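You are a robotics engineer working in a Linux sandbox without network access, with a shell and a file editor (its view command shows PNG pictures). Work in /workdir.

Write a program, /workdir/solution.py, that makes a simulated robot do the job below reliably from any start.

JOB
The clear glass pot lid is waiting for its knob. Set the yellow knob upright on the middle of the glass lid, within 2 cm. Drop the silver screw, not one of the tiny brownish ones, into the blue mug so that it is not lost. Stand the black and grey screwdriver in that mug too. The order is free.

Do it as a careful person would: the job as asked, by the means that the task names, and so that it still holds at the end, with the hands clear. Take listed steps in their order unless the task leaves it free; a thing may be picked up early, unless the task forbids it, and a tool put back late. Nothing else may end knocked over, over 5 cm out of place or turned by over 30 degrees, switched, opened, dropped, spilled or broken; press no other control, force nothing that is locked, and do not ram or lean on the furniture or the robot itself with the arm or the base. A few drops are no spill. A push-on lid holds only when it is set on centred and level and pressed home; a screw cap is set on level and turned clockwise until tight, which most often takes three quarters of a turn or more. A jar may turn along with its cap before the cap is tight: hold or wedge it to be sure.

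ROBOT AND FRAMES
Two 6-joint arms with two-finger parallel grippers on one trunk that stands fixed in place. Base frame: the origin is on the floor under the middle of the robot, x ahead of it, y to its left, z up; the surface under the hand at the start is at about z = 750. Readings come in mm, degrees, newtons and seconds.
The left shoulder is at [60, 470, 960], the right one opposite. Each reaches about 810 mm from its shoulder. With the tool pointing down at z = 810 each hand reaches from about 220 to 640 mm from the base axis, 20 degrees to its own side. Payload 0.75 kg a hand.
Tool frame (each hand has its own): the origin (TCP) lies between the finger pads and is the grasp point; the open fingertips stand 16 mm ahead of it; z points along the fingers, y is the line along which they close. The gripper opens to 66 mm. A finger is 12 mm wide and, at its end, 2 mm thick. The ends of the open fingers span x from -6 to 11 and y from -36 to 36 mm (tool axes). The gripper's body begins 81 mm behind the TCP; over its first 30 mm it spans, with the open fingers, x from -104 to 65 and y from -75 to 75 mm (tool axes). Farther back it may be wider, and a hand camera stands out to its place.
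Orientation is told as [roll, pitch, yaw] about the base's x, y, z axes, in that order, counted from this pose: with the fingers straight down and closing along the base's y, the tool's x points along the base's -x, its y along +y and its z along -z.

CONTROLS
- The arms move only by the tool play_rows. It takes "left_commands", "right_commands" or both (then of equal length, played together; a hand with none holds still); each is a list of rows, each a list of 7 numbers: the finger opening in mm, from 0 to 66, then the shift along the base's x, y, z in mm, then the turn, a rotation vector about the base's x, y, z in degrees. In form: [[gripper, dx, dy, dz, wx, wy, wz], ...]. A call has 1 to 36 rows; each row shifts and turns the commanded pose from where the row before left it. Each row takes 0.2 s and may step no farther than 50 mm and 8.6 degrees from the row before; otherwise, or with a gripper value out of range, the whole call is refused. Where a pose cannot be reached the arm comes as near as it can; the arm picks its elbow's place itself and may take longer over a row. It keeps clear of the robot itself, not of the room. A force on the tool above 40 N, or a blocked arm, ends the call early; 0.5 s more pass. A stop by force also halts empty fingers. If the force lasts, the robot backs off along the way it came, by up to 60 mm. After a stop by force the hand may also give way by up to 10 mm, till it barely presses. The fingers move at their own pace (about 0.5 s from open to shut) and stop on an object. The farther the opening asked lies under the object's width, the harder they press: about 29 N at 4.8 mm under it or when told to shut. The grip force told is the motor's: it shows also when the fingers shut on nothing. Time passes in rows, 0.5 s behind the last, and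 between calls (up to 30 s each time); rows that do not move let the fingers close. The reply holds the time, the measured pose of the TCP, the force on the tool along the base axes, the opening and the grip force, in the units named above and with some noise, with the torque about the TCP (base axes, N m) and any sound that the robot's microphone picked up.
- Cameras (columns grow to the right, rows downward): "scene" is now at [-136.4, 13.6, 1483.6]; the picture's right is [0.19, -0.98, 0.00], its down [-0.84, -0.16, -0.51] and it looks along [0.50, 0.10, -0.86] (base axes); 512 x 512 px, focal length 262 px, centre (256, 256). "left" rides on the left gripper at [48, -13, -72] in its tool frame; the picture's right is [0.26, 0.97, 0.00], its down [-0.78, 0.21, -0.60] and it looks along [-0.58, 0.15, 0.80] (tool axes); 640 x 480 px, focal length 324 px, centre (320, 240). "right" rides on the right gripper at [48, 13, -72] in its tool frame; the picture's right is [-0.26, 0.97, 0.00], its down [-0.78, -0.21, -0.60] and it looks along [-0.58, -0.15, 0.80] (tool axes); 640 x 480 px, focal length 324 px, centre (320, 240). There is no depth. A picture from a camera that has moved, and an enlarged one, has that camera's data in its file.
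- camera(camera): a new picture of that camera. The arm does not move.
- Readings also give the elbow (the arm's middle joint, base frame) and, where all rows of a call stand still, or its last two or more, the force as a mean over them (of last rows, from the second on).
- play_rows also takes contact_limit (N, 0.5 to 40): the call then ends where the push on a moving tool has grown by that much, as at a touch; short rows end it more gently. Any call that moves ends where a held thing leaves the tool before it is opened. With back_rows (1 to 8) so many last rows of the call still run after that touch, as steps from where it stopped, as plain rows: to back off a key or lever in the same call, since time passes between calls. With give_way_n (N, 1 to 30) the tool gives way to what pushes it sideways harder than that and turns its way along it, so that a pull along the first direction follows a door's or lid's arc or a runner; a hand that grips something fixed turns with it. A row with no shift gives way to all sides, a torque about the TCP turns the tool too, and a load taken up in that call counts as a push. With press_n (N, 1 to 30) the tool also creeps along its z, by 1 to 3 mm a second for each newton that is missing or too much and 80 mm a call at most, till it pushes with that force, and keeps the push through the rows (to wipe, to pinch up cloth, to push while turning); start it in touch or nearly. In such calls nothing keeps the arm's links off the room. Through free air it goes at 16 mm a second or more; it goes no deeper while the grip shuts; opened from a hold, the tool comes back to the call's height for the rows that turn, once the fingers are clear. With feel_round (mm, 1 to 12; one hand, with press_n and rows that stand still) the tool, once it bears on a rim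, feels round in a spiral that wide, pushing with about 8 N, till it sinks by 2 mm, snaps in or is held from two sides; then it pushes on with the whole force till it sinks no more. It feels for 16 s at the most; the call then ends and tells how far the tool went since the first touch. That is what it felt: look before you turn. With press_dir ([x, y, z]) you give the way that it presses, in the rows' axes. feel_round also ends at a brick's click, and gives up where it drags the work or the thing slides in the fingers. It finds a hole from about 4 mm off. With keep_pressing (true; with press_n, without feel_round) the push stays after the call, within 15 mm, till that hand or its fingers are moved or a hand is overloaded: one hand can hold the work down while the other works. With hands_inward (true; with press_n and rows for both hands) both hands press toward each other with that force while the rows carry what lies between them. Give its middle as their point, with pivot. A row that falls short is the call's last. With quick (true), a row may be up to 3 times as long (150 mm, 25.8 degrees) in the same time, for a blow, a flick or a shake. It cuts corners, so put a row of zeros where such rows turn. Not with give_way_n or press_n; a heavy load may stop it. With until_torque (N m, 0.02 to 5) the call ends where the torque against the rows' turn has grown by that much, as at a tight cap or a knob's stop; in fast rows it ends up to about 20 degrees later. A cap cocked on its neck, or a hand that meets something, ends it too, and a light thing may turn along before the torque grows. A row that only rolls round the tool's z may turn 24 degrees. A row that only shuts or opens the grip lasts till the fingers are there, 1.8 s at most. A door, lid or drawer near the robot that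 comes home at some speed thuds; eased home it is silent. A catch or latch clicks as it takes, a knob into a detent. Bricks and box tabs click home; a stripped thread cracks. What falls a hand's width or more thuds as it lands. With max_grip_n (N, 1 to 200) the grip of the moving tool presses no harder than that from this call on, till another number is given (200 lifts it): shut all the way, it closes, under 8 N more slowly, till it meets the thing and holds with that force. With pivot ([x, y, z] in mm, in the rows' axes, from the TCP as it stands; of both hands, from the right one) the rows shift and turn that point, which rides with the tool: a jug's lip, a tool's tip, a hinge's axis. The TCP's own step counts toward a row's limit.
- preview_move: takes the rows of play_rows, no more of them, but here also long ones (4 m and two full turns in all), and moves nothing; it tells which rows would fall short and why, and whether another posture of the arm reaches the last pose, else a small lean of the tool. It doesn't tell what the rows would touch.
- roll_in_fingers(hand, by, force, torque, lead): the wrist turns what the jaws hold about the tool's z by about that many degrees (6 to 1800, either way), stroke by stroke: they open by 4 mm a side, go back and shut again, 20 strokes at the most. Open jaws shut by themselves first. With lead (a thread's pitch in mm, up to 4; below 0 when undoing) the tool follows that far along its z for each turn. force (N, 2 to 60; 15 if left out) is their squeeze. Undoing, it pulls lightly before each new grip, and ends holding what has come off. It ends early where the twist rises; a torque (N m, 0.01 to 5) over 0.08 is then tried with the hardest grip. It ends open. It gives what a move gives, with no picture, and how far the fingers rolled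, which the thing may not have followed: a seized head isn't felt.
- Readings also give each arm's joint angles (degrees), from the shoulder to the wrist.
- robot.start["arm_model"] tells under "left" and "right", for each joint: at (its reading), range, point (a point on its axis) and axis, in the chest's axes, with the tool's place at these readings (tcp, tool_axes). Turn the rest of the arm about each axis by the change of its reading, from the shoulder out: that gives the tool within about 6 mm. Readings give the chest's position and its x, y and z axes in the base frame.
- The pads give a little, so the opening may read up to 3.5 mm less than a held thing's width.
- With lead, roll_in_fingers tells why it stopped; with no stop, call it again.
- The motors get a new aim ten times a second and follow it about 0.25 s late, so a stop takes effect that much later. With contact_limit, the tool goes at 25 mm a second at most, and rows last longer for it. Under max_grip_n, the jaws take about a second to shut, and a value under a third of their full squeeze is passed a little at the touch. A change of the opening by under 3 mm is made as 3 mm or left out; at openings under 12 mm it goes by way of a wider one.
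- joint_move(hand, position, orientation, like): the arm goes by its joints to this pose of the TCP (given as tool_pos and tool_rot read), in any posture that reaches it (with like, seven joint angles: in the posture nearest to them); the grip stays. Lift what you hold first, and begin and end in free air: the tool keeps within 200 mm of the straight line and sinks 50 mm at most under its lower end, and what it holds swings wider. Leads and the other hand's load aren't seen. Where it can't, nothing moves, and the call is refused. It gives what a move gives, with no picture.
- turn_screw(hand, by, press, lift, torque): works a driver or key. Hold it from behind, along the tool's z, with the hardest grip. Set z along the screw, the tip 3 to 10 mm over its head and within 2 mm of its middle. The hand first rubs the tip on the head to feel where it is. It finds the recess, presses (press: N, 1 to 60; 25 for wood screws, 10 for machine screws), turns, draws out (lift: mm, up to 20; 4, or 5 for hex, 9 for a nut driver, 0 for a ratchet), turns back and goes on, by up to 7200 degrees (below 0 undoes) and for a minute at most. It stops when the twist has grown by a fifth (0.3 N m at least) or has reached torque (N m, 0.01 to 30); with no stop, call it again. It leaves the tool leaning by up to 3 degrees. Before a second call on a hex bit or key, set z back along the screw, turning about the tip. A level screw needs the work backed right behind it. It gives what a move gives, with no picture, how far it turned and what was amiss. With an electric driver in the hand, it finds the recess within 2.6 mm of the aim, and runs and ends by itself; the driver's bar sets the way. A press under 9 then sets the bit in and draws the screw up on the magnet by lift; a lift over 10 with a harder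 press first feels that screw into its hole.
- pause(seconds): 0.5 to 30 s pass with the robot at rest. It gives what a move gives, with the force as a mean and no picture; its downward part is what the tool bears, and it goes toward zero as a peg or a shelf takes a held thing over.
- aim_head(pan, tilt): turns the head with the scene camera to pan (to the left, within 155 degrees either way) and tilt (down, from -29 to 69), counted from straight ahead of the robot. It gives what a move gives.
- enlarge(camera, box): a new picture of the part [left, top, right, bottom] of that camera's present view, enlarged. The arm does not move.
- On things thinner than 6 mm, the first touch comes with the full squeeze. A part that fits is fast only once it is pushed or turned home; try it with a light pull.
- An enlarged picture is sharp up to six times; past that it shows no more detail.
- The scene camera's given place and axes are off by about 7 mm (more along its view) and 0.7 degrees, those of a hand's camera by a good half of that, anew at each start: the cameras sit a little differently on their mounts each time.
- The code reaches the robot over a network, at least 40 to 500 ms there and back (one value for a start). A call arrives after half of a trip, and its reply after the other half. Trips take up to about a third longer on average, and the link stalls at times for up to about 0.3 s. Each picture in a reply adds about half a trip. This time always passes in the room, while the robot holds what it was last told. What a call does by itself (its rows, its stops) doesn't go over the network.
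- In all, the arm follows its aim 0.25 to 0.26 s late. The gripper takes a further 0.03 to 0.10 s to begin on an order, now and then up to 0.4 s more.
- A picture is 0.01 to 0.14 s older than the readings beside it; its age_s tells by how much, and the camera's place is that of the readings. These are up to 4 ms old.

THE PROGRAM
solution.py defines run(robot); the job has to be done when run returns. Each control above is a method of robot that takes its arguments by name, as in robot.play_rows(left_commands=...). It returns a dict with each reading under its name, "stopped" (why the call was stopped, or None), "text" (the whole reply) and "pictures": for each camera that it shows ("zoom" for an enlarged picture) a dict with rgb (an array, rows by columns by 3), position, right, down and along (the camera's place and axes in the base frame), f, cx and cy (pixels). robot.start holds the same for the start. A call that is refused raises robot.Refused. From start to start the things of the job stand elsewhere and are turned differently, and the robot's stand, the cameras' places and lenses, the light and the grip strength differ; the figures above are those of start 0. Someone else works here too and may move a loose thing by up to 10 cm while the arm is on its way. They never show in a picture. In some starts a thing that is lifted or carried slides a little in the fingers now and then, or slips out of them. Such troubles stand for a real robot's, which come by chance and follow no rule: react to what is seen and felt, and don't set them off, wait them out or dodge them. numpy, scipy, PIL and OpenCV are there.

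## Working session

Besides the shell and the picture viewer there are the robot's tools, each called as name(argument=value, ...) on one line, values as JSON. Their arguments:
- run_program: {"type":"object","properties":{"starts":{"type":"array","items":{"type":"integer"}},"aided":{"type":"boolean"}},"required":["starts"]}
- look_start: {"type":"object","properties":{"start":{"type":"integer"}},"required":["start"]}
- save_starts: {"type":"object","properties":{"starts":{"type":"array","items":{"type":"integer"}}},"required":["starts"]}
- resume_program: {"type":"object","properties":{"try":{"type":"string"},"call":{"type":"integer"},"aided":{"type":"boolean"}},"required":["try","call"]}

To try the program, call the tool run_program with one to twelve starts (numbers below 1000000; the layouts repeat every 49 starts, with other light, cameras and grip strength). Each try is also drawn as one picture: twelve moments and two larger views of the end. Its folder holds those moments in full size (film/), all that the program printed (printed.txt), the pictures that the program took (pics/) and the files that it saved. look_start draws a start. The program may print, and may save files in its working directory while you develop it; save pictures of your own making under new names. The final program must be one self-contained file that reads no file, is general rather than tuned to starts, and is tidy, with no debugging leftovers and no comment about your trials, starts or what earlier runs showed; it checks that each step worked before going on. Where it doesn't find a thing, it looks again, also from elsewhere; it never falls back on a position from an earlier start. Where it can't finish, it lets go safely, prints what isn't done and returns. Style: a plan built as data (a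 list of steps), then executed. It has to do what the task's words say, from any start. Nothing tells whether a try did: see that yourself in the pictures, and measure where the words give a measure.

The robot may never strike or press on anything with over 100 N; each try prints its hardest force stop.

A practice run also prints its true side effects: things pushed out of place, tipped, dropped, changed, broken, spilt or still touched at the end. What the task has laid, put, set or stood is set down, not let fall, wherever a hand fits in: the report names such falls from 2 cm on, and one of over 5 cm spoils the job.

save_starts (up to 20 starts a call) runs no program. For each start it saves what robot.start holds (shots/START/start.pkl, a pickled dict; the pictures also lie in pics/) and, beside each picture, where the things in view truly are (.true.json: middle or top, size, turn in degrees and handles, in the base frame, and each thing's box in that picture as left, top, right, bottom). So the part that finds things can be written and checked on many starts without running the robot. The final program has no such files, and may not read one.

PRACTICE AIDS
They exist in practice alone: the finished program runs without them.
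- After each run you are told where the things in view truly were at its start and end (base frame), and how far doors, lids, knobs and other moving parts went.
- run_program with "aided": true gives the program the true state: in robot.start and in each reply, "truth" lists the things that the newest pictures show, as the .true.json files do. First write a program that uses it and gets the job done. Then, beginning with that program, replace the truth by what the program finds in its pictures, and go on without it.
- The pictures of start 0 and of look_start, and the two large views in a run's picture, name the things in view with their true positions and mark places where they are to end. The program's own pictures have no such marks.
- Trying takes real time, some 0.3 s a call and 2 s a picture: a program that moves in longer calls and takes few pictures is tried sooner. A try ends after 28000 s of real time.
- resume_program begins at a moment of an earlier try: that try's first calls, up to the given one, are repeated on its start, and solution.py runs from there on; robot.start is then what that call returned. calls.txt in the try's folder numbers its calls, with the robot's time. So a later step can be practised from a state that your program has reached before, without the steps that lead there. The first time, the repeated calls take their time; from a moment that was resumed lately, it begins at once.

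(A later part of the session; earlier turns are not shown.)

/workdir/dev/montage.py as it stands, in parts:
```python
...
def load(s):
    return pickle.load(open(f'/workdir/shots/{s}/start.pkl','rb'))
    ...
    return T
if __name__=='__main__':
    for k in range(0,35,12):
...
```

```bash
cd /workdir; ls runs/004_start0 runs/004_start0/pics; head -3 runs/004_start0/printed.txt | cut -c1-600; cat runs/004_start0/calls.txt | cut -c1-150; cat > dev/mont.py <<'E'
import sys, cv2, numpy as np
def mont(ims,out,cols=3,h=400):
    o=[]
    for im in ims:
        if isinstance(im,str):
            n=im.split('/')[-1][:-4]; im=cv2.imread(im)
        else: n=''
        im=cv2.resize(im,(int(im.shape[1]*h/im.shape[0]),h),interpolation=cv2.INTER_AREA)
        cv2.putText(im,n,(4,16),0,0.5,(0,255,255),1); o.append(im)
    rows=[np.hstack(o[i:i+cols]) for i in range(0,len(o),cols)]
    W=max(r.shape[1] for r in rows)
    cv2.imwrite(out,np.vstack([np.pad(r,((0,0),(0,W-r.shape[1]),(0,0))) for r in rows]))
if __name__=='__main__':
    mont(sys.argv[4:],sys.argv[1],int(sys.argv[2]),int(sys.argv[3]))
E
python3 dev/mont.py view/a.png 3 420 $(ls runs/004_start0/pics/*.png | tail -n +4)
```

```text
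runs/004_start0:
calls.txt
film
film.png
log.pkl
pics
printed.txt
solution.py

runs/004_start0/pics:
000_left.json
000_left.png
000_right.json
000_right.png
000_scene.json
000_scene.png
001_zoom.json
001_zoom.png
002_zoom.json
002_zoom.png
003_zoom.json
003_zoom.png
004_zoom.json
004_zoom.png
005_zoom.json
005_zoom.png
007_left.json
007_left.png
008_zoom.json
008_zoom.png
012_left.json
012_left.png
014_right.json
014_right.png
015_zoom.json
015_zoom.png
017_right.json
017_right.png
018_scene.json
018_scene.png
<class 'list'> ['lid knob', 'glass lid', 'silver screw', 'mug', 'cross-head screwdriver', 'round base cover', 'black screw', 'electric pot', 'click pen', 'lid latch']
['Refused', 'start']
lid knob 16.00 times; it has an f, cx and cy of its own (512, 512, 3) 4193.0 1856.0 544.0 ['zoom'] ['stopped', 'text', '16.00 times; it has an f, cx and cy of its own', 'truth', 'pictures']
1 0.1 s enlarge
2 0.2 s enlarge
3 0.3 s enlarge
4 0.5 s enlarge
5 0.6 s enlarge
6 3.5 s play_rows
7 3.6 s camera
8 3.7 s enlarge
9 4.8 s play_rows
10 7.4 s play_rows
11 7.5 s camera
12 9.7 s play_rows
13 9.8 s camera
14 9.9 s enlarge
15 11.0 s play_rows
16 11.1 s camera
17 11.2 s camera
18 11.3 s preview_move
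```

View /workdir/view/a.png

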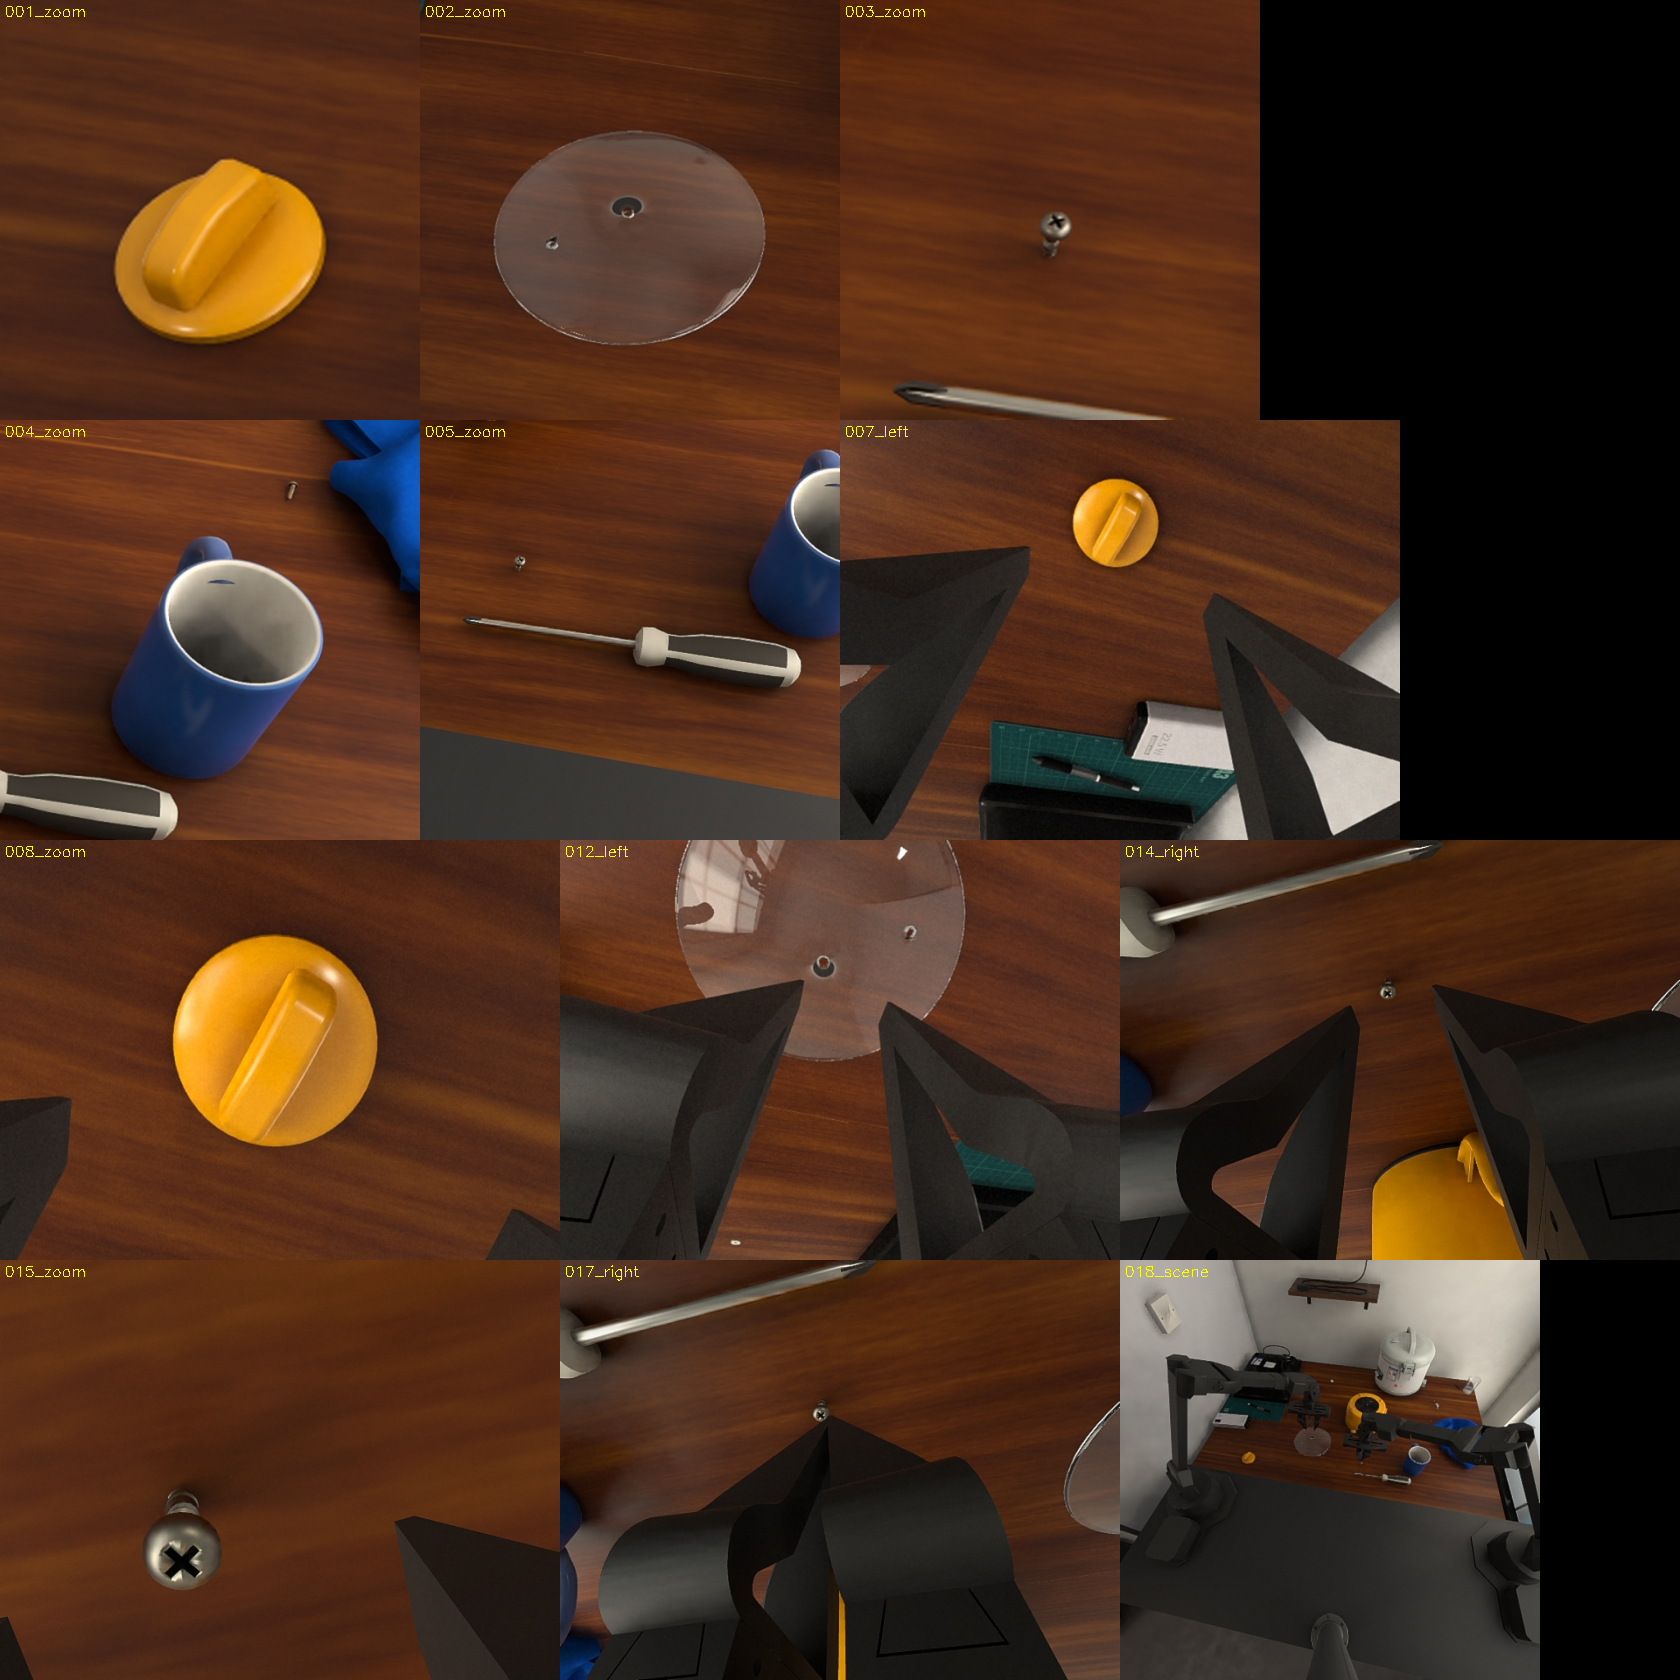

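```bash
cd /workdir; cat > dev/kin.py <<'E'
import numpy as np
from scipy.spatial.transform import Rotation as Ro
DOWN=np.diag([-1.,1,-1])
def rot(rpy): return Ro.from_euler('xyz',rpy,degrees=True).as_matrix()@DOWN
def rpy(R): return Ro.from_matrix(R@DOWN).as_euler('xyz',degrees=True)
def turn(v): return Ro.from_rotvec(v,degrees=True).as_matrix()
def rv(R): return Ro.from_matrix(R).as_rotvec(degrees=True)
def proj(p,P):
    d=np.asarray(P,float)-p['position']; z=d@p['along']
    return np.stack([p['cx']+p['f']*(d@p['right'])/z,p['cy']+p['f']*(d@p['down'])/z],-1)
def ray(p,uv):
    uv=np.asarray(uv,float)
    return p['along']+((uv[...,0]-p['cx'])/p['f'])[...,None]*p['right']+((uv[...,1]-p['cy'])/p['f'])[...,None]*p['down']
def onplane(p,uv,z):
    d=ray(p,uv); return p['position']+d*((z-p['position'][2])/d[...,2])[...,None]
class Kin:
    def __init__(s,start,hand):
        m=start['arm_model'][hand]; c=np.array(start['chest position'])
        k=[0,1,3,4,5,6]; s.k=k
        s.q0=np.array(m['at'])[k]; s.pt=np.array(m['point'])[k]+c; s.ax=np.array(m['axis'])[k]
        s.ax/=np.linalg.norm(s.ax,axis=1)[:,None]
        s.lim=np.array(m['range'])[k]; s.p0=np.array(m['tcp'])+c; s.R0=Ro.from_matrix(np.array(m['tool_axes']).T).as_matrix()
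    def fk(s,q,jac=False):
        R=np.eye(3); t=np.zeros(3); A=[];P=[]
        Rs=Ro.from_rotvec(s.ax*(q-s.q0)[:,None],degrees=True).as_matrix()
        for i in range(6):
            A.append(R@s.ax[i]); P.append(R@s.pt[i]+t)
            t=t+R@(s.pt[i]-Rs[i]@s.pt[i]); R=R@Rs[i]
        p=R@s.p0+t; Rt=R@s.R0
        if not jac: return p,Rt
        A=np.array(A);P=np.array(P)
        return p,Rt,np.vstack([np.radians(np.cross(A,p-P)).T,A.T])
    def ik(s,p,R,q):
        q=np.array(q,float)
        for _ in range(60):
            a,B,J=s.fk(q,True); e=np.r_[p-a,rv(R@B.T)]
            if np.abs(e).max()<1e-3: break
            d=np.linalg.solve(J.T@J+1e-4*np.eye(6),J.T@e); q+=d*min(1,15/np.abs(d).max())
        return q
E
{ cat dev/kin.py; cat <<'E'
import pickle
LOG=[]
def run(robot):
    s=robot.start; LOG.append(('start',None,s))
    T={t['name']:t for t in s['truth']}
    cmd={h:(np.array(s[h+'_tool_pos']),rot(s[h+'_tool_rot'])) for h in ('left','right')}
    def go(hand,P,o,g=66,tag='go',picture=True):
        p,R=cmd[hand]; R1=rot(o) if len(np.shape(o))==1 else o
        d=np.array(P)-p; w=rv(R1@R.T)
        n=int(max(np.linalg.norm(d)/30,np.linalg.norm(w)/7,1))+1
        r=robot.play_rows(**{hand+'_commands':[list(map(float,[g,*(d/n),*(w/n)]))]*n})
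        cmd[hand]=(np.array(P,float),R1)
        if r['stopped']: print(r['stopped'])
        if picture: r['pictures']=robot.camera(camera=hand)['pictures']
        LOG.append((tag,(hand,cmd[hand]),r))
    go('left',[250,480,1080],[0,0,0]); go('right',[250,-480,1080],[0,0,0])
    r=robot.camera(camera='scene'); LOG.append(('scene',None,r)); sc=r['pictures']['scene']
    for x in (330,560):
        for y in (-250,-30,190,410):
            u=proj(sc,[x,y,750]); r=robot.enlarge(camera='scene',box=[int(u[0]-48),int(u[1]-48),int(u[0]+48),int(u[1]+48)]); LOG.append(('tile',None,r))
    rng=np.random.default_rng(0)
    for P,o in [([350,-100,950],[0,0,0]),([350,-100,950],[0,0,50]),([350,-100,950],[0,0,100]),([350,0,880],[0,0,60]),([300,50,880],[0,0,60]),([350,100,900],[0,-15,60]),([350,0,830],[0,0,60])]:
        go('right',P,o)
    P=np.array([350,0,830.])
    for k in range(14):
        go('right',P+rng.normal(size=3)*5,[0,0,60],tag='small')
    go('right',[350,0,950],[0,0,60],picture=False);go('right',[250,-480,1080],[0,0,0],picture=False)
    for P,o in [([300,400,950],[0,0,0]),([300,400,850],[0,0,0]),([300,400,850],[0,0,-60]),([300,400,850],[0,0,60]),([300,300,850],[0,-20,-40]),([400,200,850],[0,0,-40]),([500,250,880],[0,-15,-30]),([330,100,850],[0,0,-60])]:
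        go('left',P,o)
    for k in range(10):
        go('left',np.array([330,100,850.])+rng.normal(size=3)*5,[0,0,-60],tag='small')
    pickle.dump(LOG,open('log.pkl','wb'))
E
} > solution.py
```

```text
(no output)
```

run_program(starts=[0,8], aided=true)

```text
start 0: the program ran to its end; ended at 75 s after 93 calls; force stops 0; side effects: none; picture: runs/005_start0/film.png
truly, at the start (base frame, mm): lid knob middle [293.0, 435.0, 762.0], turned 167.0 degrees; glass lid middle [431.0, 197.0, 761.0], turned -88.0 degrees; silver screw middle [352.0, -23.0, 757.0], turned -56.0 degrees; mug middle [389.0, -221.0, 797.0], turned 7.0 degrees; cross-head screwdriver middle [300.0, -102.0, 762.0], turned 0.0 degrees; round base cover middle [591.0, -8.0, 848.0], turned -90.0 degrees; black screw middle [591.0, -8.0, 844.0], turned -90.0 degrees; electric pot middle [560.0, -9.0, 802.0], turned -90.0 degrees; click pen middle [572.0, 480.0, 758.0], turned -104.0 degrees; lid latch middle [763.0, -159.0, 922.0], turned to -0.0 degrees (shut 0.0, open 60.0)
truly, at the end (base frame, mm): lid knob middle [293.0, 435.0, 762.0], turned 167.0 degrees; glass lid middle [431.0, 197.0, 761.0], turned -88.0 degrees; silver screw middle [352.0, -23.0, 757.0], turned -56.0 degrees; mug middle [389.0, -221.0, 797.0], turned 7.0 degrees; cross-head screwdriver middle [300.0, -102.0, 762.0], turned 0.0 degrees; electric pot middle [560.0, -9.0, 802.0], turned -90.0 degrees; round base cover middle [591.0, -8.0, 848.0], turned -90.0 degrees; microfibre cloth middle [546.0, -430.0, 772.0], its own corners [[576.0, -342.0, 753.0], [658.0, -510.0, 757.0], [516.0, -510.0, 759.0], [488.0, -350.0, 753.0]], 38% lying open
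truly, parts that move: lid latch turns from 0 (shut) to 60 (open) degrees: -0 at the start, -0 to -0 on the way, -0 at the end; power bank button slides from 0 (shut) to 1 (open) mm: -0 at the start, -0 to -0 on the way, -0 at the end; pot switch turns from -12 (shut) to 12 (open) degrees: -12 at the start, -12 to -12 on the way, -12 at the end; pen button slides from 0 (shut) to 5 (open) mm: -0 at the start, -0 to -0 on the way, -0 at the end

start 8: the program ran to its end; ended at 82 s after 93 calls; force stops 0; side effects: none; picture: runs/005_start8/film.png
truly, at the start (base frame, mm): lid knob middle [416.0, 455.0, 762.0], turned -48.0 degrees; glass lid middle [561.0, 265.0, 761.0], turned -125.0 degrees; silver screw middle [348.0, 248.0, 757.0], turned 57.0 degrees; mug middle [469.0, -165.0, 797.0], turned 149.0 degrees; cross-head screwdriver middle [350.0, -52.0, 762.0], turned 0.0 degrees; round base cover middle [641.0, 42.0, 848.0], turned -90.0 degrees; electric pot middle [610.0, 41.0, 802.0], turned -90.0 degrees; pot switch middle [670.0, 123.0, 826.0], turned to -12.0 degrees (shut -12.0, open 12.0)
truly, at the end (base frame, mm): lid knob middle [416.0, 455.0, 762.0], turned -48.0 degrees; glass lid middle [561.0, 265.0, 761.0], turned -125.0 degrees; silver screw middle [348.0, 248.0, 757.0], turned 57.0 degrees; mug middle [469.0, -165.0, 797.0], turned 149.0 degrees; cross-head screwdriver middle [350.0, -52.0, 762.0], turned 0.0 degrees; electric pot middle [610.0, 41.0, 802.0], turned -90.0 degrees; round base cover middle [641.0, 42.0, 848.0], turned -90.0 degrees
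truly, parts that move: pot switch turns from -12 (shut) to 12 (open) degrees: -12 at the start, -12 to -12 on the way, -12 at the end; power bank button slides from 0 (shut) to 1 (open) mm: -0 at the start, -0 to -0 on the way, -0 at the end; pen button slides from 0 (shut) to 5 (open) mm: -0 at the start, -0 to -0 on the way, -0 at the end
```

```bash
cd /workdir; cat > dev/ortho.py <<'E'
import sys,pickle,cv2,numpy as np
sys.path.insert(0,'/workdir/dev')
from kin import *
X0,X1,Y0,Y1=180,720,-400,560
def grid(res=1.0):
    xs=np.arange(X1,X0,-res); ys=np.arange(Y1,Y0,-res)
    X,Y=np.meshgrid(xs,ys,indexing='ij'); return np.dstack([X,Y,np.full_like(X,750.)])
def warp(p,G):
    uv=proj(p,G).astype(np.float32); h,w=p['rgb'].shape[:2]
    z=(G-p['position'])@p['along']
    ok=(uv[...,0]>1)&(uv[...,0]<w-2)&(uv[...,1]>1)&(uv[...,1]<h-2)&(z>0)
    return cv2.remap(p['rgb'],uv[...,0]-.5,uv[...,1]-.5,cv2.INTER_LINEAR),ok
def mosaic(L):
    G=grid(); M=np.zeros(G.shape,np.uint8)
    for t,_,r in L:
        if t=='tile':
            im,ok=warp(r['pictures']['zoom'],G); M[ok]=im[ok]
    return M
if __name__=='__main__':
    o=[]
    for s in (0,8):
        L=pickle.load(open(f'/workdir/runs/005_start{s}/log.pkl','rb'))
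        o.append(mosaic(L))
    cv2.imwrite('/workdir/view/a.png',np.vstack(o)[...,::-1])
    for s in (0,):
        L=pickle.load(open(f'/workdir/runs/005_start{s}/log.pkl','rb'))
        K={h:Kin(L[0][2],h) for h in ('left','right')}
        prev={}
        np.set_printoptions(precision=2,suppress=True,linewidth=200)
        for t,c,r in L:
            if c:
                h,(p,R)=c; q=np.array(r[h+'_joint angles'])[K[h].k]; qc=K[h].ik(p,R,q)
                print(t,h,'dp',np.array(r[h+'_tool_pos'])-p,'q-qc',q-qc,'moved',q-prev.get(h,q),'F',r[h+'_force']); prev[h]=q
E
python3 dev/ortho.py
```

```text
go left dp [4.6 0.3 4.9] q-qc [-0.68  0.92 -1.55  0.7   0.68 -0.73] moved [0. 0. 0. 0. 0. 0.] F [10.2, 1.0, 5.3]
go right dp [ 2.6  0.1 11.2] q-qc [-0.99  0.74 -2.65  1.    1.97 -0.84] moved [0. 0. 0. 0. 0. 0.] F [9.9, -0.3, 5.5]
go right dp [-1.8 -5.   3.3] q-qc [-0.29 -1.49  1.61  0.26 -0.55 -0.33] moved [ 55.6  53.6 -33.6  -0.7 -20.5  55.4] F [-9.7, -12.2, -3.6]
go right dp [-1.9 -3.   4.7] q-qc [-0.49 -0.78  0.2   0.99  0.74 -0.24] moved [ -0.2   0.7  -1.4   0.7   1.3 -49.9] F [-3.3, -5.6, 1.3]
go right dp [-1.6 -3.1  6. ] q-qc [-0.59  0.12 -1.31  1.43  2.76 -0.55] moved [ -0.1   0.9  -1.5   0.4   2.  -50.3] F [-12.5, -14.2, -4.5]
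go right dp [ 1.7 -4.8  2.8] q-qc [-0.9  -0.85  0.95  1.3   0.06 -1.06] moved [  6.1  20.7 -21.9  -0.1  -0.2  45.9] F [-12.0, -19.9, -1.6]
go right dp [ 0.8 -3.8  4.1] q-qc [-0.7  -1.1   1.44  1.29 -0.28 -0.76] moved [  7.1   6.2 -11.7   0.    5.4   7.2] F [-11.6, -25.1, -2.2]
go right dp [-3.5 -3.2  1.9] q-qc [-0.28 -1.07  1.62  1.25  0.28 -0.44] moved [ -1.5   8.3 -18.4  -0.9  -4.1  -1.6] F [-11.0, -22.4, -0.9]
go right dp [ -3.   -5.2 -13.9] q-qc [-0.4   1.3   0.22  1.2   0.53 -0.86] moved [-5.1 -9.4 33.6  0.8 -8.  -5.4] F [14.4, 23.0, -4.8]
small right dp [ -4.03  -5.14 -16.  ] q-qc [-0.31  1.29  0.71  1.2  -0.04 -0.77] moved [ 0.  -0.3  0.4  0.  -0.2  0. ] F [10.0, 17.7, -6.4]
small right dp [ -3.82  -6.42 -15.41] q-qc [-0.41  1.13  0.89  1.2   0.04 -0.96] moved [-0.2 -0.5  1.1  0.  -0.5 -0.3] F [13.4, 23.0, -4.3]
small right dp [-2.62 -4.04  3.02] q-qc [-0.39 -1.36  2.09  1.2  -0.57 -0.84] moved [-0.1  0.3 -3.1  0.   0.9  0. ] F [-13.2, -19.9, 0.6]
small right dp [ -2.47  -7.18 -14.51] q-qc [-0.6   1.06  0.97  1.2   0.02 -1.15] moved [ 0.5 -1.2  5.1  0.  -2.   0.4] F [13.7, 20.0, -3.9]
small right dp [ -0.77  -7.51 -10.97] q-qc [-0.78  0.6   0.98  1.2   0.08 -1.34] moved [ 0.4 -0.2  0.8  0.  -1.   0.4] F [11.9, 17.2, -3.4]
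small right dp [ -6.14  -7.58 -13.92] q-qc [-0.28  0.32  2.16  1.2  -0.61 -0.73] moved [-0.3  0.  -0.3  0.   0.5 -0.2] F [-3.7, -4.7, -5.7]
small right dp [-3.86 -3.51  3.64] q-qc [-0.31 -1.45  1.98  1.2  -0.48 -0.76] moved [-0.1  0.6 -4.9  0.   2.5 -0.1] F [-11.9, -20.3, 0.8]
small right dp [-3.43 -2.17 -3.36] q-qc [-0.22  0.03  0.62  1.2   0.11 -0.67] moved [-0.8  0.1  0.8  0.  -0.2 -0.8] F [6.0, 10.7, 0.5]
small right dp [-0.92 -4.77  1.82] q-qc [-0.53 -0.86  1.34  1.2   0.08 -1.09] moved [ 0.1  0.   0.1  0.  -0.3  0. ] F [-4.4, -7.1, 2.6]
small right dp [ -2.69  -7.51 -15.7 ] q-qc [-0.59  1.05  1.15  1.2  -0.14 -1.14] moved [ 0.6 -0.2  2.9  0.  -1.2  0.6] F [13.6, 21.7, -4.1]
small right dp [ -2.85  -8.35 -13.  ] q-qc [-0.6   0.61  1.43  1.2  -0.07 -1.15] moved [ 0.1 -0.1  0.   0.   0.   0.1] F [2.6, 1.1, -4.4]
small right dp [-4.2  -3.67 -1.58] q-qc [-0.23 -0.56  1.46  1.2  -0.14 -0.68] moved [-0.2  0.1 -2.9  0.   1.6 -0.1] F [-9.6, -14.9, -1.0]
small right dp [ -1.43  -5.95 -10.22] q-qc [-0.66  0.64  0.8   1.2   0.12 -1.11] moved [ 0.  -0.1  1.4  0.  -0.5  0. ] F [11.5, 18.0, -1.4]
small right dp [ -4.37  -6.   -14.47] q-qc [-0.4   0.68  1.46  1.2  -0.48 -0.75] moved [-1.   0.   0.   0.   0.1 -0.9] F [4.0, 8.8, -5.4]
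go right dp [ -0.3  -2.2 -18.2] q-qc [-0.5   1.65  0.42  1.2  -0.01 -0.56] moved [  0.9  -2.2 -16.8   0.   19.4   1.2] F [2.5, 3.2, -5.0]
go right dp [1.  0.6 4.4] q-qc [-0.99  0.74 -1.35  1.1   1.27 -1.24] moved [-61.8 -77.3  71.6  -0.1   4.3  -2. ] F [1.4, -0.2, -7.2]
go left dp [-0.7  1.8 11.2] q-qc [-0.83 -1.75 -0.81  0.68  1.61 -1.08] moved [ 19.1  12.9  14.1   0.  -28.   18.9] F [0.9, 0.8, 6.1]
go left dp [1.6 0.1 8.9] q-qc [-0.53 -1.82 -0.3   0.68  1.27 -0.97] moved [  0.3  12.4  10.9   0.  -23.2   0.1] F [1.7, -1.8, 5.9]
go left dp [-3.   0.9  5.9] q-qc [-1.05 -1.33 -0.08  1.74  1.78 -2.13] moved [ -0.5   0.5   0.2   1.    0.5 -61.1] F [-4.3, -1.6, 2.3]
go left dp [-2.4  0.8  4.1] q-qc [ 0.46 -1.31  0.39 -0.77  0.71  0.96] moved [  1.5   0.    0.5  -2.4  -1.1 123. ] F [1.2, 0.6, -1.3]
go left dp [-1.3  2.   6.8] q-qc [-1.06 -1.8   0.18  2.98  1.56 -3.25] moved [ 16.1  -2.3   5.3   9.5 -22.6 -91.6] F [-1.7, 2.3, 5.0]
go left dp [-3.7  5.5  1.1] q-qc [-0.73 -1.3   1.89  1.1  -0.84 -0.98] moved [  4.9  30.8 -45.9  -7.7  34.7  11.9] F [-10.2, 8.5, 0.6]
go left dp [-7.4  4.3 -8.5] q-qc [-0.44  0.05  1.47  1.15  0.09 -1.32] moved [-12.    0.2  -3.6   1.4  -9.7  -3.4] F [-8.5, 4.2, -2.7]
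go left dp [-1.7  6.4  1.7] q-qc [-0.65 -1.28  1.8   1.   -0.56 -0.91] moved [27.5  3.7 -3.2 -1.5 12.8 -1.1] F [-10.3, 12.9, 0.5]
small left dp [-4.23  3.29  2.98] q-qc [-0.19 -1.21  1.43  1.   -0.27 -0.74] moved [-0.5  0.1 -0.7  0.   0.6 -0.8] F [-9.2, 11.9, -0.2]
small left dp [-0.13  3.91 -9.4 ] q-qc [-0.67  0.85  0.42  1.   -0.32 -1.23] moved [0.1 0.  0.7 0.  0.3 0.1] F [10.4, -12.1, -3.8]
small left dp [-4.11  3.22  2.21] q-qc [-0.26 -0.94  1.14  1.    0.05 -0.72] moved [-0.6  0.1 -0.8  0.   0.  -0.5] F [-10.5, 12.0, 2.2]
small left dp [ 0.74  3.12 -0.58] q-qc [-0.67 -0.09  0.27  1.    0.18 -1.23] moved [ 1.6  0.1  0.1  0.  -0.1  1.5] F [6.5, -7.4, 1.8]
small left dp [-0.06  2.42 -1.45] q-qc [-0.56  0.11  0.17  1.    0.28 -1.12] moved [ 0.   0.   0.5  0.  -0.3  0. ] F [7.0, -8.2, 1.6]
small left dp [-3.08  3.02  0.91] q-qc [-0.34 -0.93  1.32  1.   -0.44 -0.79] moved [-0.2  1.5 -2.1  0.   0.  -0.1] F [-11.0, 12.9, 1.0]
small left dp [ -2.72   5.25 -10.6 ] q-qc [-0.5   0.82  0.83  1.   -0.3  -1.06] moved [ 0.4  0.1 -0.2  0.   1.5  0.3] F [-2.0, 4.5, -5.8]
small left dp [-2.02  1.66 -6.91] q-qc [-0.28  0.96 -0.08  1.    0.38 -0.84] moved [-0.3  0.   1.5  0.  -1.6 -0.3] F [8.5, -12.6, -2.1]
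small left dp [ -4.92   3.5  -10.67] q-qc [-0.17  0.9   0.72  1.1  -0.07 -0.72] moved [-1.3 -0.1 -0.1  0.1  0.5 -1.3] F [-3.6, 3.3, -6.6]
small left dp [-0.88  3.64 -9.52] q-qc [-0.56  1.24 -0.12  1.1   0.63 -1.12] moved [ 2.  -0.7  0.9  0.   0.   2. ] F [11.7, -14.4, -3.9]
```

View /workdir/view/a.png

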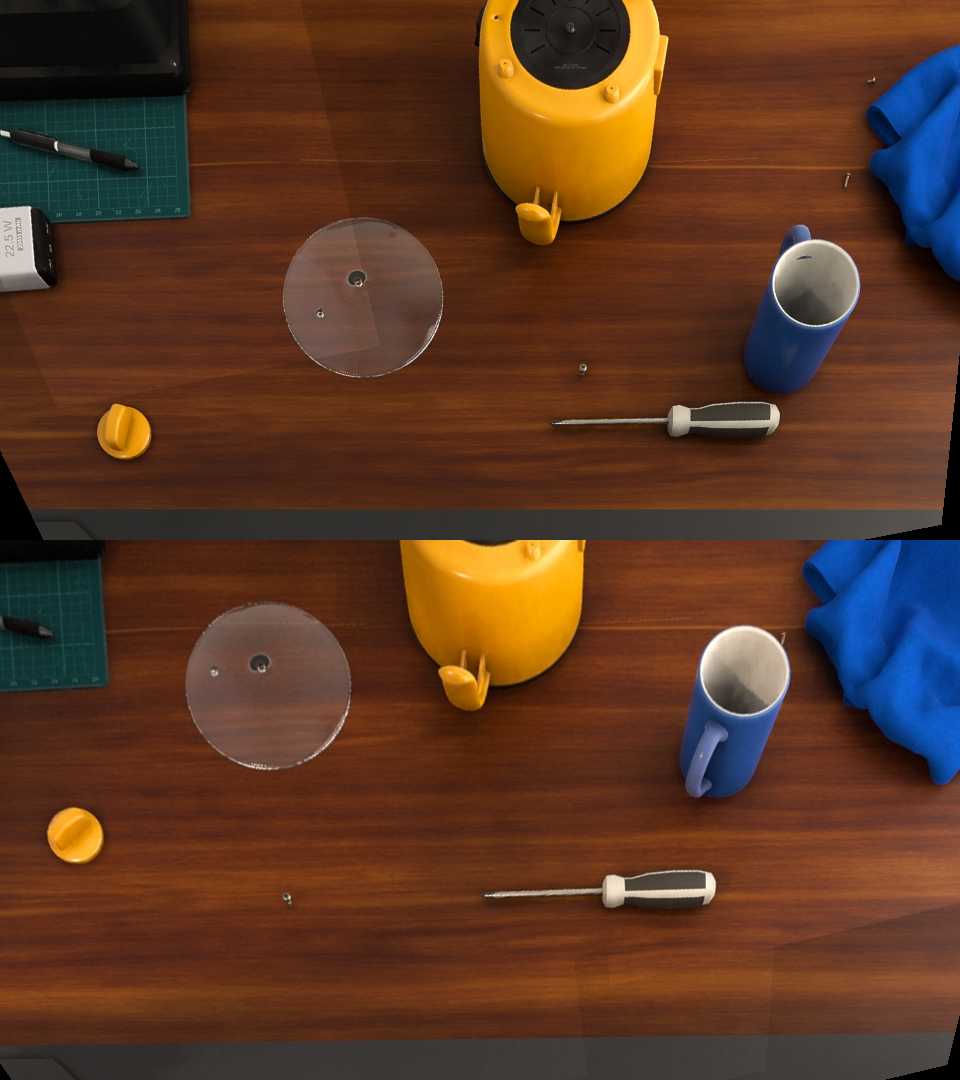

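```bash
cd /workdir; cat > dev/align.py <<'E'
import sys,pickle,cv2,numpy as np
sys.path.insert(0,'/workdir/dev')
from kin import *
from ortho import *
from scipy.optimize import least_squares
from scipy.ndimage import map_coordinates
def woodmask(im):
    f=cv2.GaussianBlur(im.astype(np.float32),(0,0),1.5)+2
    r,g,b=f[...,0],f[...,1],f[...,2]
    m=(r>1.55*g)&(g>b*1.0)&(r<190)&(r>25)
    return cv2.erode(m.astype(np.uint8),np.ones((11,11)))>0
def band(im,m,s1,s2):
    g=np.log(im[...,0].astype(np.float32)+im[...,1]+5); w=m.astype(np.float32)
    a=cv2.GaussianBlur(g*w,(0,0),s1)/(cv2.GaussianBlur(w,(0,0),s1)+1e-4)
    b=cv2.GaussianBlur(g*w,(0,0),s2)/(cv2.GaussianBlur(w,(0,0),s2)+1e-4)
    return (a-b)*w
def moved(p,x):
    R=turn(x[3:]); q=dict(p); q['position']=p['position']+x[:3]
    for k in('right','down','along'): q[k]=R@p[k]
    return q
def align(p,M,Mm,x0=None):
    G=grid(); pm=woodmask(p['rgb']); pmask=dict(p,rgb=pm.astype(np.uint8)*255)
    def view(x):
        q=moved(p,x); im,ok=warp(q,G); m=warp(dict(q,rgb=pmask['rgb']),G)[0]>250
        m&=ok&(np.linalg.norm(G-q['position'],axis=2)<2.2*(q['position'][2]-750))
        return q,im,m
    x=np.zeros(6) if x0 is None else x0.copy()
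    for s1,s2 in [(5,25),(4,20),(3,15),(2,10),(1.2,8),(1.0,6)]:
        q,im,m=view(x); A=band(im,m,s1,s2); B=band(M,Mm&cv2.dilate(m.astype(np.uint8),np.ones((3,3))).astype(bool) if s1<3 else Mm,s1,s2)
        sel=cv2.erode((m&Mm).astype(np.uint8),np.ones((5,5)))>0; sel[::2]=False; sel[:,::2]=False
        uv=proj(q,G[sel]); a=A[sel]; a=a*B[sel].std()/a.std()
        def res(y):
            P=onplane(moved(p,y),uv,750.)
            return np.r_[map_coordinates(B,[X1-P[:,0],Y1-P[:,1]],order=1,mode='nearest')-a, y[:3]*0.002*s1]
        x=least_squares(res,x,loss='soft_l1',f_scale=0.02,diff_step=None,x_scale=[1,1,1,.3,.3,.3],max_nfev=25,jac=lambda y:np.array([(res(y+d)-res(y-d))/2/d.sum() for d in np.diag([.3,.3,.3,.1,.1,.1])]).T).x
    r=res(x)[:-3]; return x,np.corrcoef(r+a,a)[0,1]
if __name__=='__main__':
    np.set_printoptions(precision=1,suppress=True,linewidth=200)
    s=int(sys.argv[1])
    L=pickle.load(open(f'/workdir/runs/005_start{s}/log.pkl','rb'))
    M=mosaic(L); Mm=woodmask(M); out=[]; x=None
    for t,c,r in L:
        if c and 'pictures' in r and c[0] in r['pictures'] and r[c[0]+'_tool_pos'][2]<1000:
            h=c[0]; p=r['pictures'][h]
            best=align(p,M,Mm,x)
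            if best[1]<0.85:
                for x0 in [np.zeros(6)]+[np.r_[0,0,0,a,b,0] for a in(-3,3) for b in (-4,0,4)]:
                    b=align(p,M,Mm,x0*1.0)
                    if b[1]>best[1]: best=b
                    if best[1]>0.85: break
            x,cc=best
            tcp=np.array(r[h+'_tool_pos']); e=p['position']+x[:3]+turn(x[3:])@(tcp-p['position'])-tcp
            R=rot(r[h+'_tool_rot'])
            print(t,h,tcp,np.array(r[h+'_tool_rot']).round(),'cc %.2f'%cc,'tcp err',e,'rot',x[3:],'rot tool',R.T@x[3:],flush=True); out.append((t,h,r[h+'_joint angles'],tcp,R,e,x,cc))
    pickle.dump(out,open(f'/workdir/dev/al{s}.pkl','wb'))
E
(timeout 560 python3 dev/align.py 0 > dev/a0.txt & timeout 560 python3 dev/align.py 8 > dev/a8.txt; wait); cat dev/a0.txt dev/a8.txt
```

```text
go right [ 348.2 -105.   953.3] [ 0.  0. -0.] cc 0.96 tcp err [-13.2  10.6   1.1] rot [ 1.3 -2.1  2.7] rot tool [-1.3 -2.1 -2.7]
go right [ 348.1 -103.   954.7] [ 1.  0. 50.] cc 0.78 tcp err [-13.8   8.3   0.7] rot [ 1.4 -2.1  2.6] rot tool [ 0.8 -2.4 -2.6]
go right [ 348.4 -103.1  956. ] [  2.   0. 100.] cc 0.93 tcp err [-12.4   6.6   0.2] rot [ 1.5 -2.2  2.6] rot tool [ 2.4 -1.  -2.6]
go right [351.7  -4.8 882.8] [ 1.  0. 60.] cc 0.94 tcp err [-15.2   7.7   1.2] rot [ 1.6 -2.1  2.7] rot tool [ 1.  -2.4 -2.7]
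go right [300.8  46.2 884.1] [ 1.  0. 60.] cc 0.89 tcp err [-15.5   7.5   2.2] rot [ 1.9 -1.8  2.6] rot tool [ 0.6 -2.5 -2.6]
go right [346.5  96.8 901.9] [  1. -14.  60.] cc 0.84 tcp err [-17.    6.6   3.4] rot [ 1.4 -2.3  2.2] rot tool [ 0.7 -2.3 -2.5]
go right [347.   -5.2 816.1] [ 1.  2. 60.] cc 0.97 tcp err [-15.2   8.6   2.3] rot [ 1.7 -2.1  2.8] rot tool [ 1.1 -2.4 -2.8]
small right [346.6  -5.8 817.2] [ 1.  2. 60.] cc 0.97 tcp err [-15.1   8.2   1.9] rot [ 1.7 -2.1  2.8] rot tool [ 1.1 -2.4 -2.8]
small right [346.7  -9.1 816.4] [ 1.  2. 60.] cc 0.97 tcp err [-15.    8.1   2.1] rot [ 1.6 -2.1  2.8] rot tool [ 1.1 -2.4 -2.8]
small right [353.9   0.7 829.5] [ 1.  0. 60.] cc 0.97 tcp err [-15.5   7.8   2.1] rot [ 1.6 -2.1  2.7] rot tool [ 1.1 -2.4 -2.8]
small right [341.2 -10.3 815.7] [ 1.  2. 60.] cc 0.97 tcp err [-15.3   8.2   2.1] rot [ 1.6 -2.1  2.8] rot tool [ 1.1 -2.4 -2.8]
small right [337.6  -8.6 812.8] [ 1.  2. 60.] cc 0.97 tcp err [-15.1   8.3   2.3] rot [ 1.7 -2.   2.8] rot tool [ 1.  -2.4 -2.8]
small right [340.2 -10.3 814.5] [ 1.  2. 60.] cc 0.97 tcp err [-14.9   8.2   2.1] rot [ 1.7 -2.   2.8] rot tool [ 1.  -2.4 -2.8]
small right [348.2   1.7 833. ] [ 1.  0. 60.] cc 0.97 tcp err [-15.5   8.    1.8] rot [ 1.6 -2.1  2.7] rot tool [ 1.  -2.4 -2.8]
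small right [353.4  -5.5 828.4] [ 1.  1. 60.] cc 0.97 tcp err [-15.5   8.2   2.1] rot [ 1.6 -2.1  2.8] rot tool [ 1.1 -2.4 -2.8]
small right [353.6  -4.3 828.1] [ 1.  0. 60.] cc 0.97 tcp err [-15.4   8.1   2. ] rot [ 1.6 -2.1  2.8] rot tool [ 1.1 -2.4 -2.8]
small right [342.7  -9.8 815.4] [ 1.  2. 60.] cc 0.97 tcp err [-15.3   8.4   2.1] rot [ 1.7 -2.1  2.8] rot tool [ 1.1 -2.4 -2.8]
small right [342.1  -9.4 816.2] [ 1.  2. 60.] cc 0.97 tcp err [-15.3   8.4   2.1] rot [ 1.6 -2.   2.8] rot tool [ 1.1 -2.4 -2.8]
small right [348.5  -2.6 830.2] [ 1.  1. 60.] cc 0.97 tcp err [-15.4   8.4   2. ] rot [ 1.6 -2.1  2.7] rot tool [ 1.1 -2.4 -2.8]
small right [345.3  -6.6 823.7] [ 1.  2. 60.] cc 0.97 tcp err [-15.2   8.    2.1] rot [ 1.7 -2.1  2.8] rot tool [ 1.  -2.4 -2.8]
small right [353.1 -12.3 823.1] [ 1.  2. 60.] cc 0.85 tcp err [-15.4   8.4   2.1] rot [ 1.6 -2.1  2.8] rot tool [ 1.1 -2.4 -2.8]
go left [299.3 401.8 961.2] [-1. -1.  0.] cc 0.91 tcp err [-6.  -0.6  0.5] rot [1.3 1.6 2.8] rot tool [-1.3  1.6 -2.8]
go left [301.6 400.1 858.9] [-1. -1.  0.] cc 0.94 tcp err [-6.9 -0.2  1.5] rot [0.9 1.7 2.4] rot tool [-1.   1.6 -2.4]
go left [297.  400.9 855.9] [ -1.  -1. -60.] cc 0.90 tcp err [-7.1 -0.2  1.2] rot [1.1 1.6 2.3] rot tool [ 0.8  1.8 -2.4]
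go left [297.6 400.8 854.1] [-0. -1. 60.] cc 0.94 tcp err [-6.4 -0.1  0.8] rot [0.9 1.3 2.4] rot tool [-1.6 -0.2 -2.4]
go left [298.7 302.  856.8] [ -1. -20. -40.] cc 0.92 tcp err [-7.9  0.2 -0.5] rot [0.4 2.2 2.1] rot tool [ 0.3  1.9 -2.3]
go left [396.3 205.5 851.1] [ -1.  -0. -40.] cc 0.76 tcp err [-7.1  1.9  0.8] rot [1.9 1.  2.8] rot tool [-0.8  2.  -2.8]
go left [492.6 254.3 871.5] [ -1. -14. -30.] cc 0.68 tcp err [-9.  -3.3 -4.8] rot [1.8 1.  3.3] rot tool [-1.8  1.7 -3. ]
go left [328.3 106.4 851.7] [ -1.  -0. -60.] cc 0.50 tcp err [-2.2 -7.5  5.4] rot [7.2 2.3 3.6] rot tool [-1.6  7.3 -3.7]
small left [332.5 107.2 854.3] [ -1.  -0. -60.] cc 0.49 tcp err [-2.6 -9.2  6.6] rot [8.  2.1 3.8] rot tool [-2.2  7.9 -3.9]
small left [328.3 111.2 850.4] [ -1.   1. -60.] cc 0.48 tcp err [-3.2 -7.4  4.4] rot [7.4 1.8 3.7] rot tool [-2.1  7.2 -3.9]
small left [334.9 109.8 854. ] [ -1.   0. -60.] cc 0.47 tcp err [-4.3 -8.8  4.4] rot [7.8 1.2 3.4] rot tool [-2.9  7.3 -3.6]
small left [324.7 103.1 852.7] [ -1.   0. -60.] cc 0.52 tcp err [ -6.2 -16.8   5. ] rot [12.2  0.   3.8] rot tool [-6.1 10.6 -4. ]
small left [323.5 104.4 850.7] [ -1.   0. -60.] cc 0.52 tcp err [ -4.7 -11.7   6.7] rot [9.8 1.  4.5] rot tool [-4.   8.9 -4.7]
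small left [330.4  97.1 847.6] [ -1.  -0. -60.] cc 0.56 tcp err [-1.3 -6.5  2.9] rot [6.7 2.8 3.5] rot tool [-1.   7.2 -3.6]
go right [ 349.  -105.3  957.4] [ 1.  0. -0.] cc 0.94 tcp err [ 8.  20.1  7.7] rot [1.4 0.6 1.3] rot tool [-1.4  0.6 -1.3]
go right [ 346.7 -103.3  956.5] [ 1.  0. 50.] cc 0.67 tcp err [ 5.4 15.8  8.4] rot [1.4 0.8 1.2] rot tool [-1.5 -0.5 -1.2]
go right [ 347.8 -102.9  955.9] [ 2.  0. 99.] cc 0.94 tcp err [ 5.4 12.6  8.7] rot [1.2 0.8 1.2] rot tool [-0.6 -1.3 -1.3]
go right [349.1  -4.5 885.6] [ 1.  0. 60.] cc 0.59 tcp err [ 5.1 17.   7.9] rot [1.2 0.9 1.3] rot tool [-1.4 -0.6 -1.3]
go right [298.6  44.9 886. ] [ 1.  0. 60.] cc 0.96 tcp err [ 3.  17.1  6.4] rot [1.1 0.9 1.5] rot tool [-1.3 -0.5 -1.5]
go right [346.8  94.4 902.4] [  1. -14.  60.] cc 0.84 tcp err [ 3.4 16.7  6.6] rot [1.2 0.6 1.8] rot tool [-1.5 -0.7 -1.5]
go right [345.1  -6.3 815.5] [ 1.  2. 60.] cc 0.76 tcp err [ 5.4 17.4  6.2] rot [1.1 1.  1.1] rot tool [-1.4 -0.4 -1.2]
small right [345.8  -7.8 815.8] [ 1.  2. 60.] cc 0.76 tcp err [ 5.7 16.9  6.2] rot [1.3 1.  1.2] rot tool [-1.5 -0.5 -1.3]
small right [345.3  -8.9 816.2] [ 1.  2. 60.] cc 0.78 tcp err [ 5.5 17.2  6.4] rot [1.1 1.  1.1] rot tool [-1.4 -0.5 -1.2]
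small right [352.1   1.4 831. ] [ 1.  0. 60.] cc 0.73 tcp err [ 5.3 17.7  6.7] rot [1.1 1.  1.2] rot tool [-1.4 -0.5 -1.2]
small right [340.8  -9.7 814.8] [ 1.  2. 60.] cc 0.79 tcp err [ 5.4 17.1  6.5] rot [1.1 1.  1.1] rot tool [-1.4 -0.4 -1.2]
small right [336.9  -7.9 812.3] [ 1.  2. 60.] cc 0.86 tcp err [ 5.2 17.7  6.1] rot [1. 1. 1.] rot tool [-1.3 -0.4 -1.1]
small right [338.8 -10.4 813.5] [ 1.  2. 60.] cc 0.82 tcp err [ 5.3 16.8  6.4] rot [1.2 1.  1.1] rot tool [-1.4 -0.5 -1.2]
small right [348.4   1.2 833.7] [ 1.  0. 60.] cc 0.73 tcp err [ 5.1 17.5  6.9] rot [1.1 1.  1.1] rot tool [-1.4 -0.5 -1.2]
small right [353.7  -6.2 828.9] [ 1.  1. 60.] cc 0.74 tcp err [ 5.7 17.8  6.7] rot [1.1 1.  1.1] rot tool [-1.4 -0.5 -1.2]
```

```bash
cd /workdir; { cat dev/kin.py; cat <<'E'
import pickle
LOG=[]
def run(robot):
    s=robot.start; LOG.append(('start',None,s))
    K={h:Kin(s,h) for h in ('left','right')}
    cmd={}
    def jm(hand,P,R):
        r=robot.joint_move(hand=hand,position=[float(v) for v in P],orientation=[float(v) for v in rpy(R)]); cmd[hand]=(np.array(P,float),R); LOG.append(('jm',(hand,cmd[hand]),r)); return r
    def go(hand,P,R1,g=66,tag='go',n0=1):
        p,R=cmd[hand]
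        d=np.array(P)-p; w=rv(R1@R.T)
        n=int(max(np.linalg.norm(d)/30,np.linalg.norm(w)/7,n0))+1
        r=robot.play_rows(**{hand+'_commands':[list(map(float,[g,*(d/n),*(w/n)]))]*n})
        cmd[hand]=(np.array(P,float),R1)
        if r['stopped']: print(r['stopped'])
        LOG.append((tag,(hand,cmd[hand]),r)); return r
    def pic(tag,c,box=None):
        r=robot.camera(camera=c) if box is None else robot.enlarge(camera=c,box=box)
        LOG.append((tag,None,r)); return r['pictures']['zoom' if box else c]
    jm('left',[250,480,1000],rot([0,0,0]))
    h='right'
    for P,o in [([350,0,850],[0,0,60]),([300,-300,900],[0,0,35]),([380,-180,930],[0,0,42])]:
        r=jm(h,P,rot(o)); q0=K[h].ik(np.array(P,float),rot(o),np.array(r[h+'_joint angles'])[K[h].k])
        for j in range(6):
            for d in (4,3,2,1,0,-1,-2,0):
                q=q0.copy(); q[j]+=d*(0.5 if j==0 else 1); go(h,*K[h].fk(q),tag='j%d'%j)
        q=q0.copy(); q[1]-=4;q[2]-=4; go(h,*K[h].fk(q),tag='creep')
        for k in range(2): LOG.append(('creep',(h,cmd[h]),robot.pause(seconds=3)))
    go(h,[330,-40,880],rot([0,0,0]))
    for g in (66,30,0):
        go(h,[330,-40,880],rot([0,0,0]),g=g); pic('fing%d'%g,h); pic('fingz%d'%g,h,[190,110,460,250])
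    go(h,[330,-60,900],rot([0,0,0]),g=30)
    jm('left',[330,200,1000],rot([0,0,-90]))
    jm('left',[330,130,960],rot([0,-45,-90]))
    pic('side','left')
    go(h,[330,-60,900],rot([0,0,90]),g=30); pic('side','left')
    go(h,[330,-60,900],rot([0,0,90]),g=0); pic('side','left')
    sc=pic('scene','scene'); u=proj(sc,[330,-60,960]); pic('sz','scene',[int(u[0]-64),int(u[1]-64),int(u[0]+64),int(u[1]+64)])
    pickle.dump(LOG,open('log.pkl','wb'))
E
} > solution.py
```

```text
(no output)
```

run_program(starts=[8])

```text
start 8: the program ran to its end; ended at 203 s after 177 calls; force stops 0; side effects: none; picture: runs/006_start8/film.png
truly, at the start (base frame, mm): lid knob middle [416.0, 455.0, 762.0], turned -48.0 degrees; glass lid middle [561.0, 265.0, 761.0], turned -125.0 degrees; silver screw middle [348.0, 248.0, 757.0], turned 57.0 degrees; mug middle [469.0, -165.0, 797.0], turned 149.0 degrees; cross-head screwdriver middle [350.0, -52.0, 762.0], turned 0.0 degrees; round base cover middle [641.0, 42.0, 848.0], turned -90.0 degrees; electric pot middle [610.0, 41.0, 802.0], turned -90.0 degrees; pot switch middle [670.0, 123.0, 826.0], turned to -12.0 degrees (shut -12.0, open 12.0)
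truly, at the end (base frame, mm): lid knob middle [416.0, 455.0, 762.0], turned -48.0 degrees; glass lid middle [561.0, 265.0, 761.0], turned -125.0 degrees; mug middle [469.0, -165.0, 797.0], turned 149.0 degrees; cross-head screwdriver middle [350.0, -52.0, 762.0], turned 0.0 degrees; electric pot middle [610.0, 41.0, 802.0], turned -90.0 degrees; round base cover middle [641.0, 42.0, 848.0], turned -90.0 degrees; pot switch middle [670.0, 123.0, 826.0], turned to -12.0 degrees (shut -12.0, open 12.0); microfibre cloth middle [596.0, -380.0, 772.0], its own corners [[626.0, -292.0, 753.0], [708.0, -460.0, 757.0], [566.0, -460.0, 759.0], [538.0, -300.0, 753.0]], 38% lying open
truly, parts that move: pot switch turns from -12 (shut) to 12 (open) degrees: -12 at the start, -12 to -12 on the way, -12 at the end; lid latch turns from 0 (shut) to 60 (open) degrees: -0 at the start, -0 to -0 on the way, -0 at the end
```

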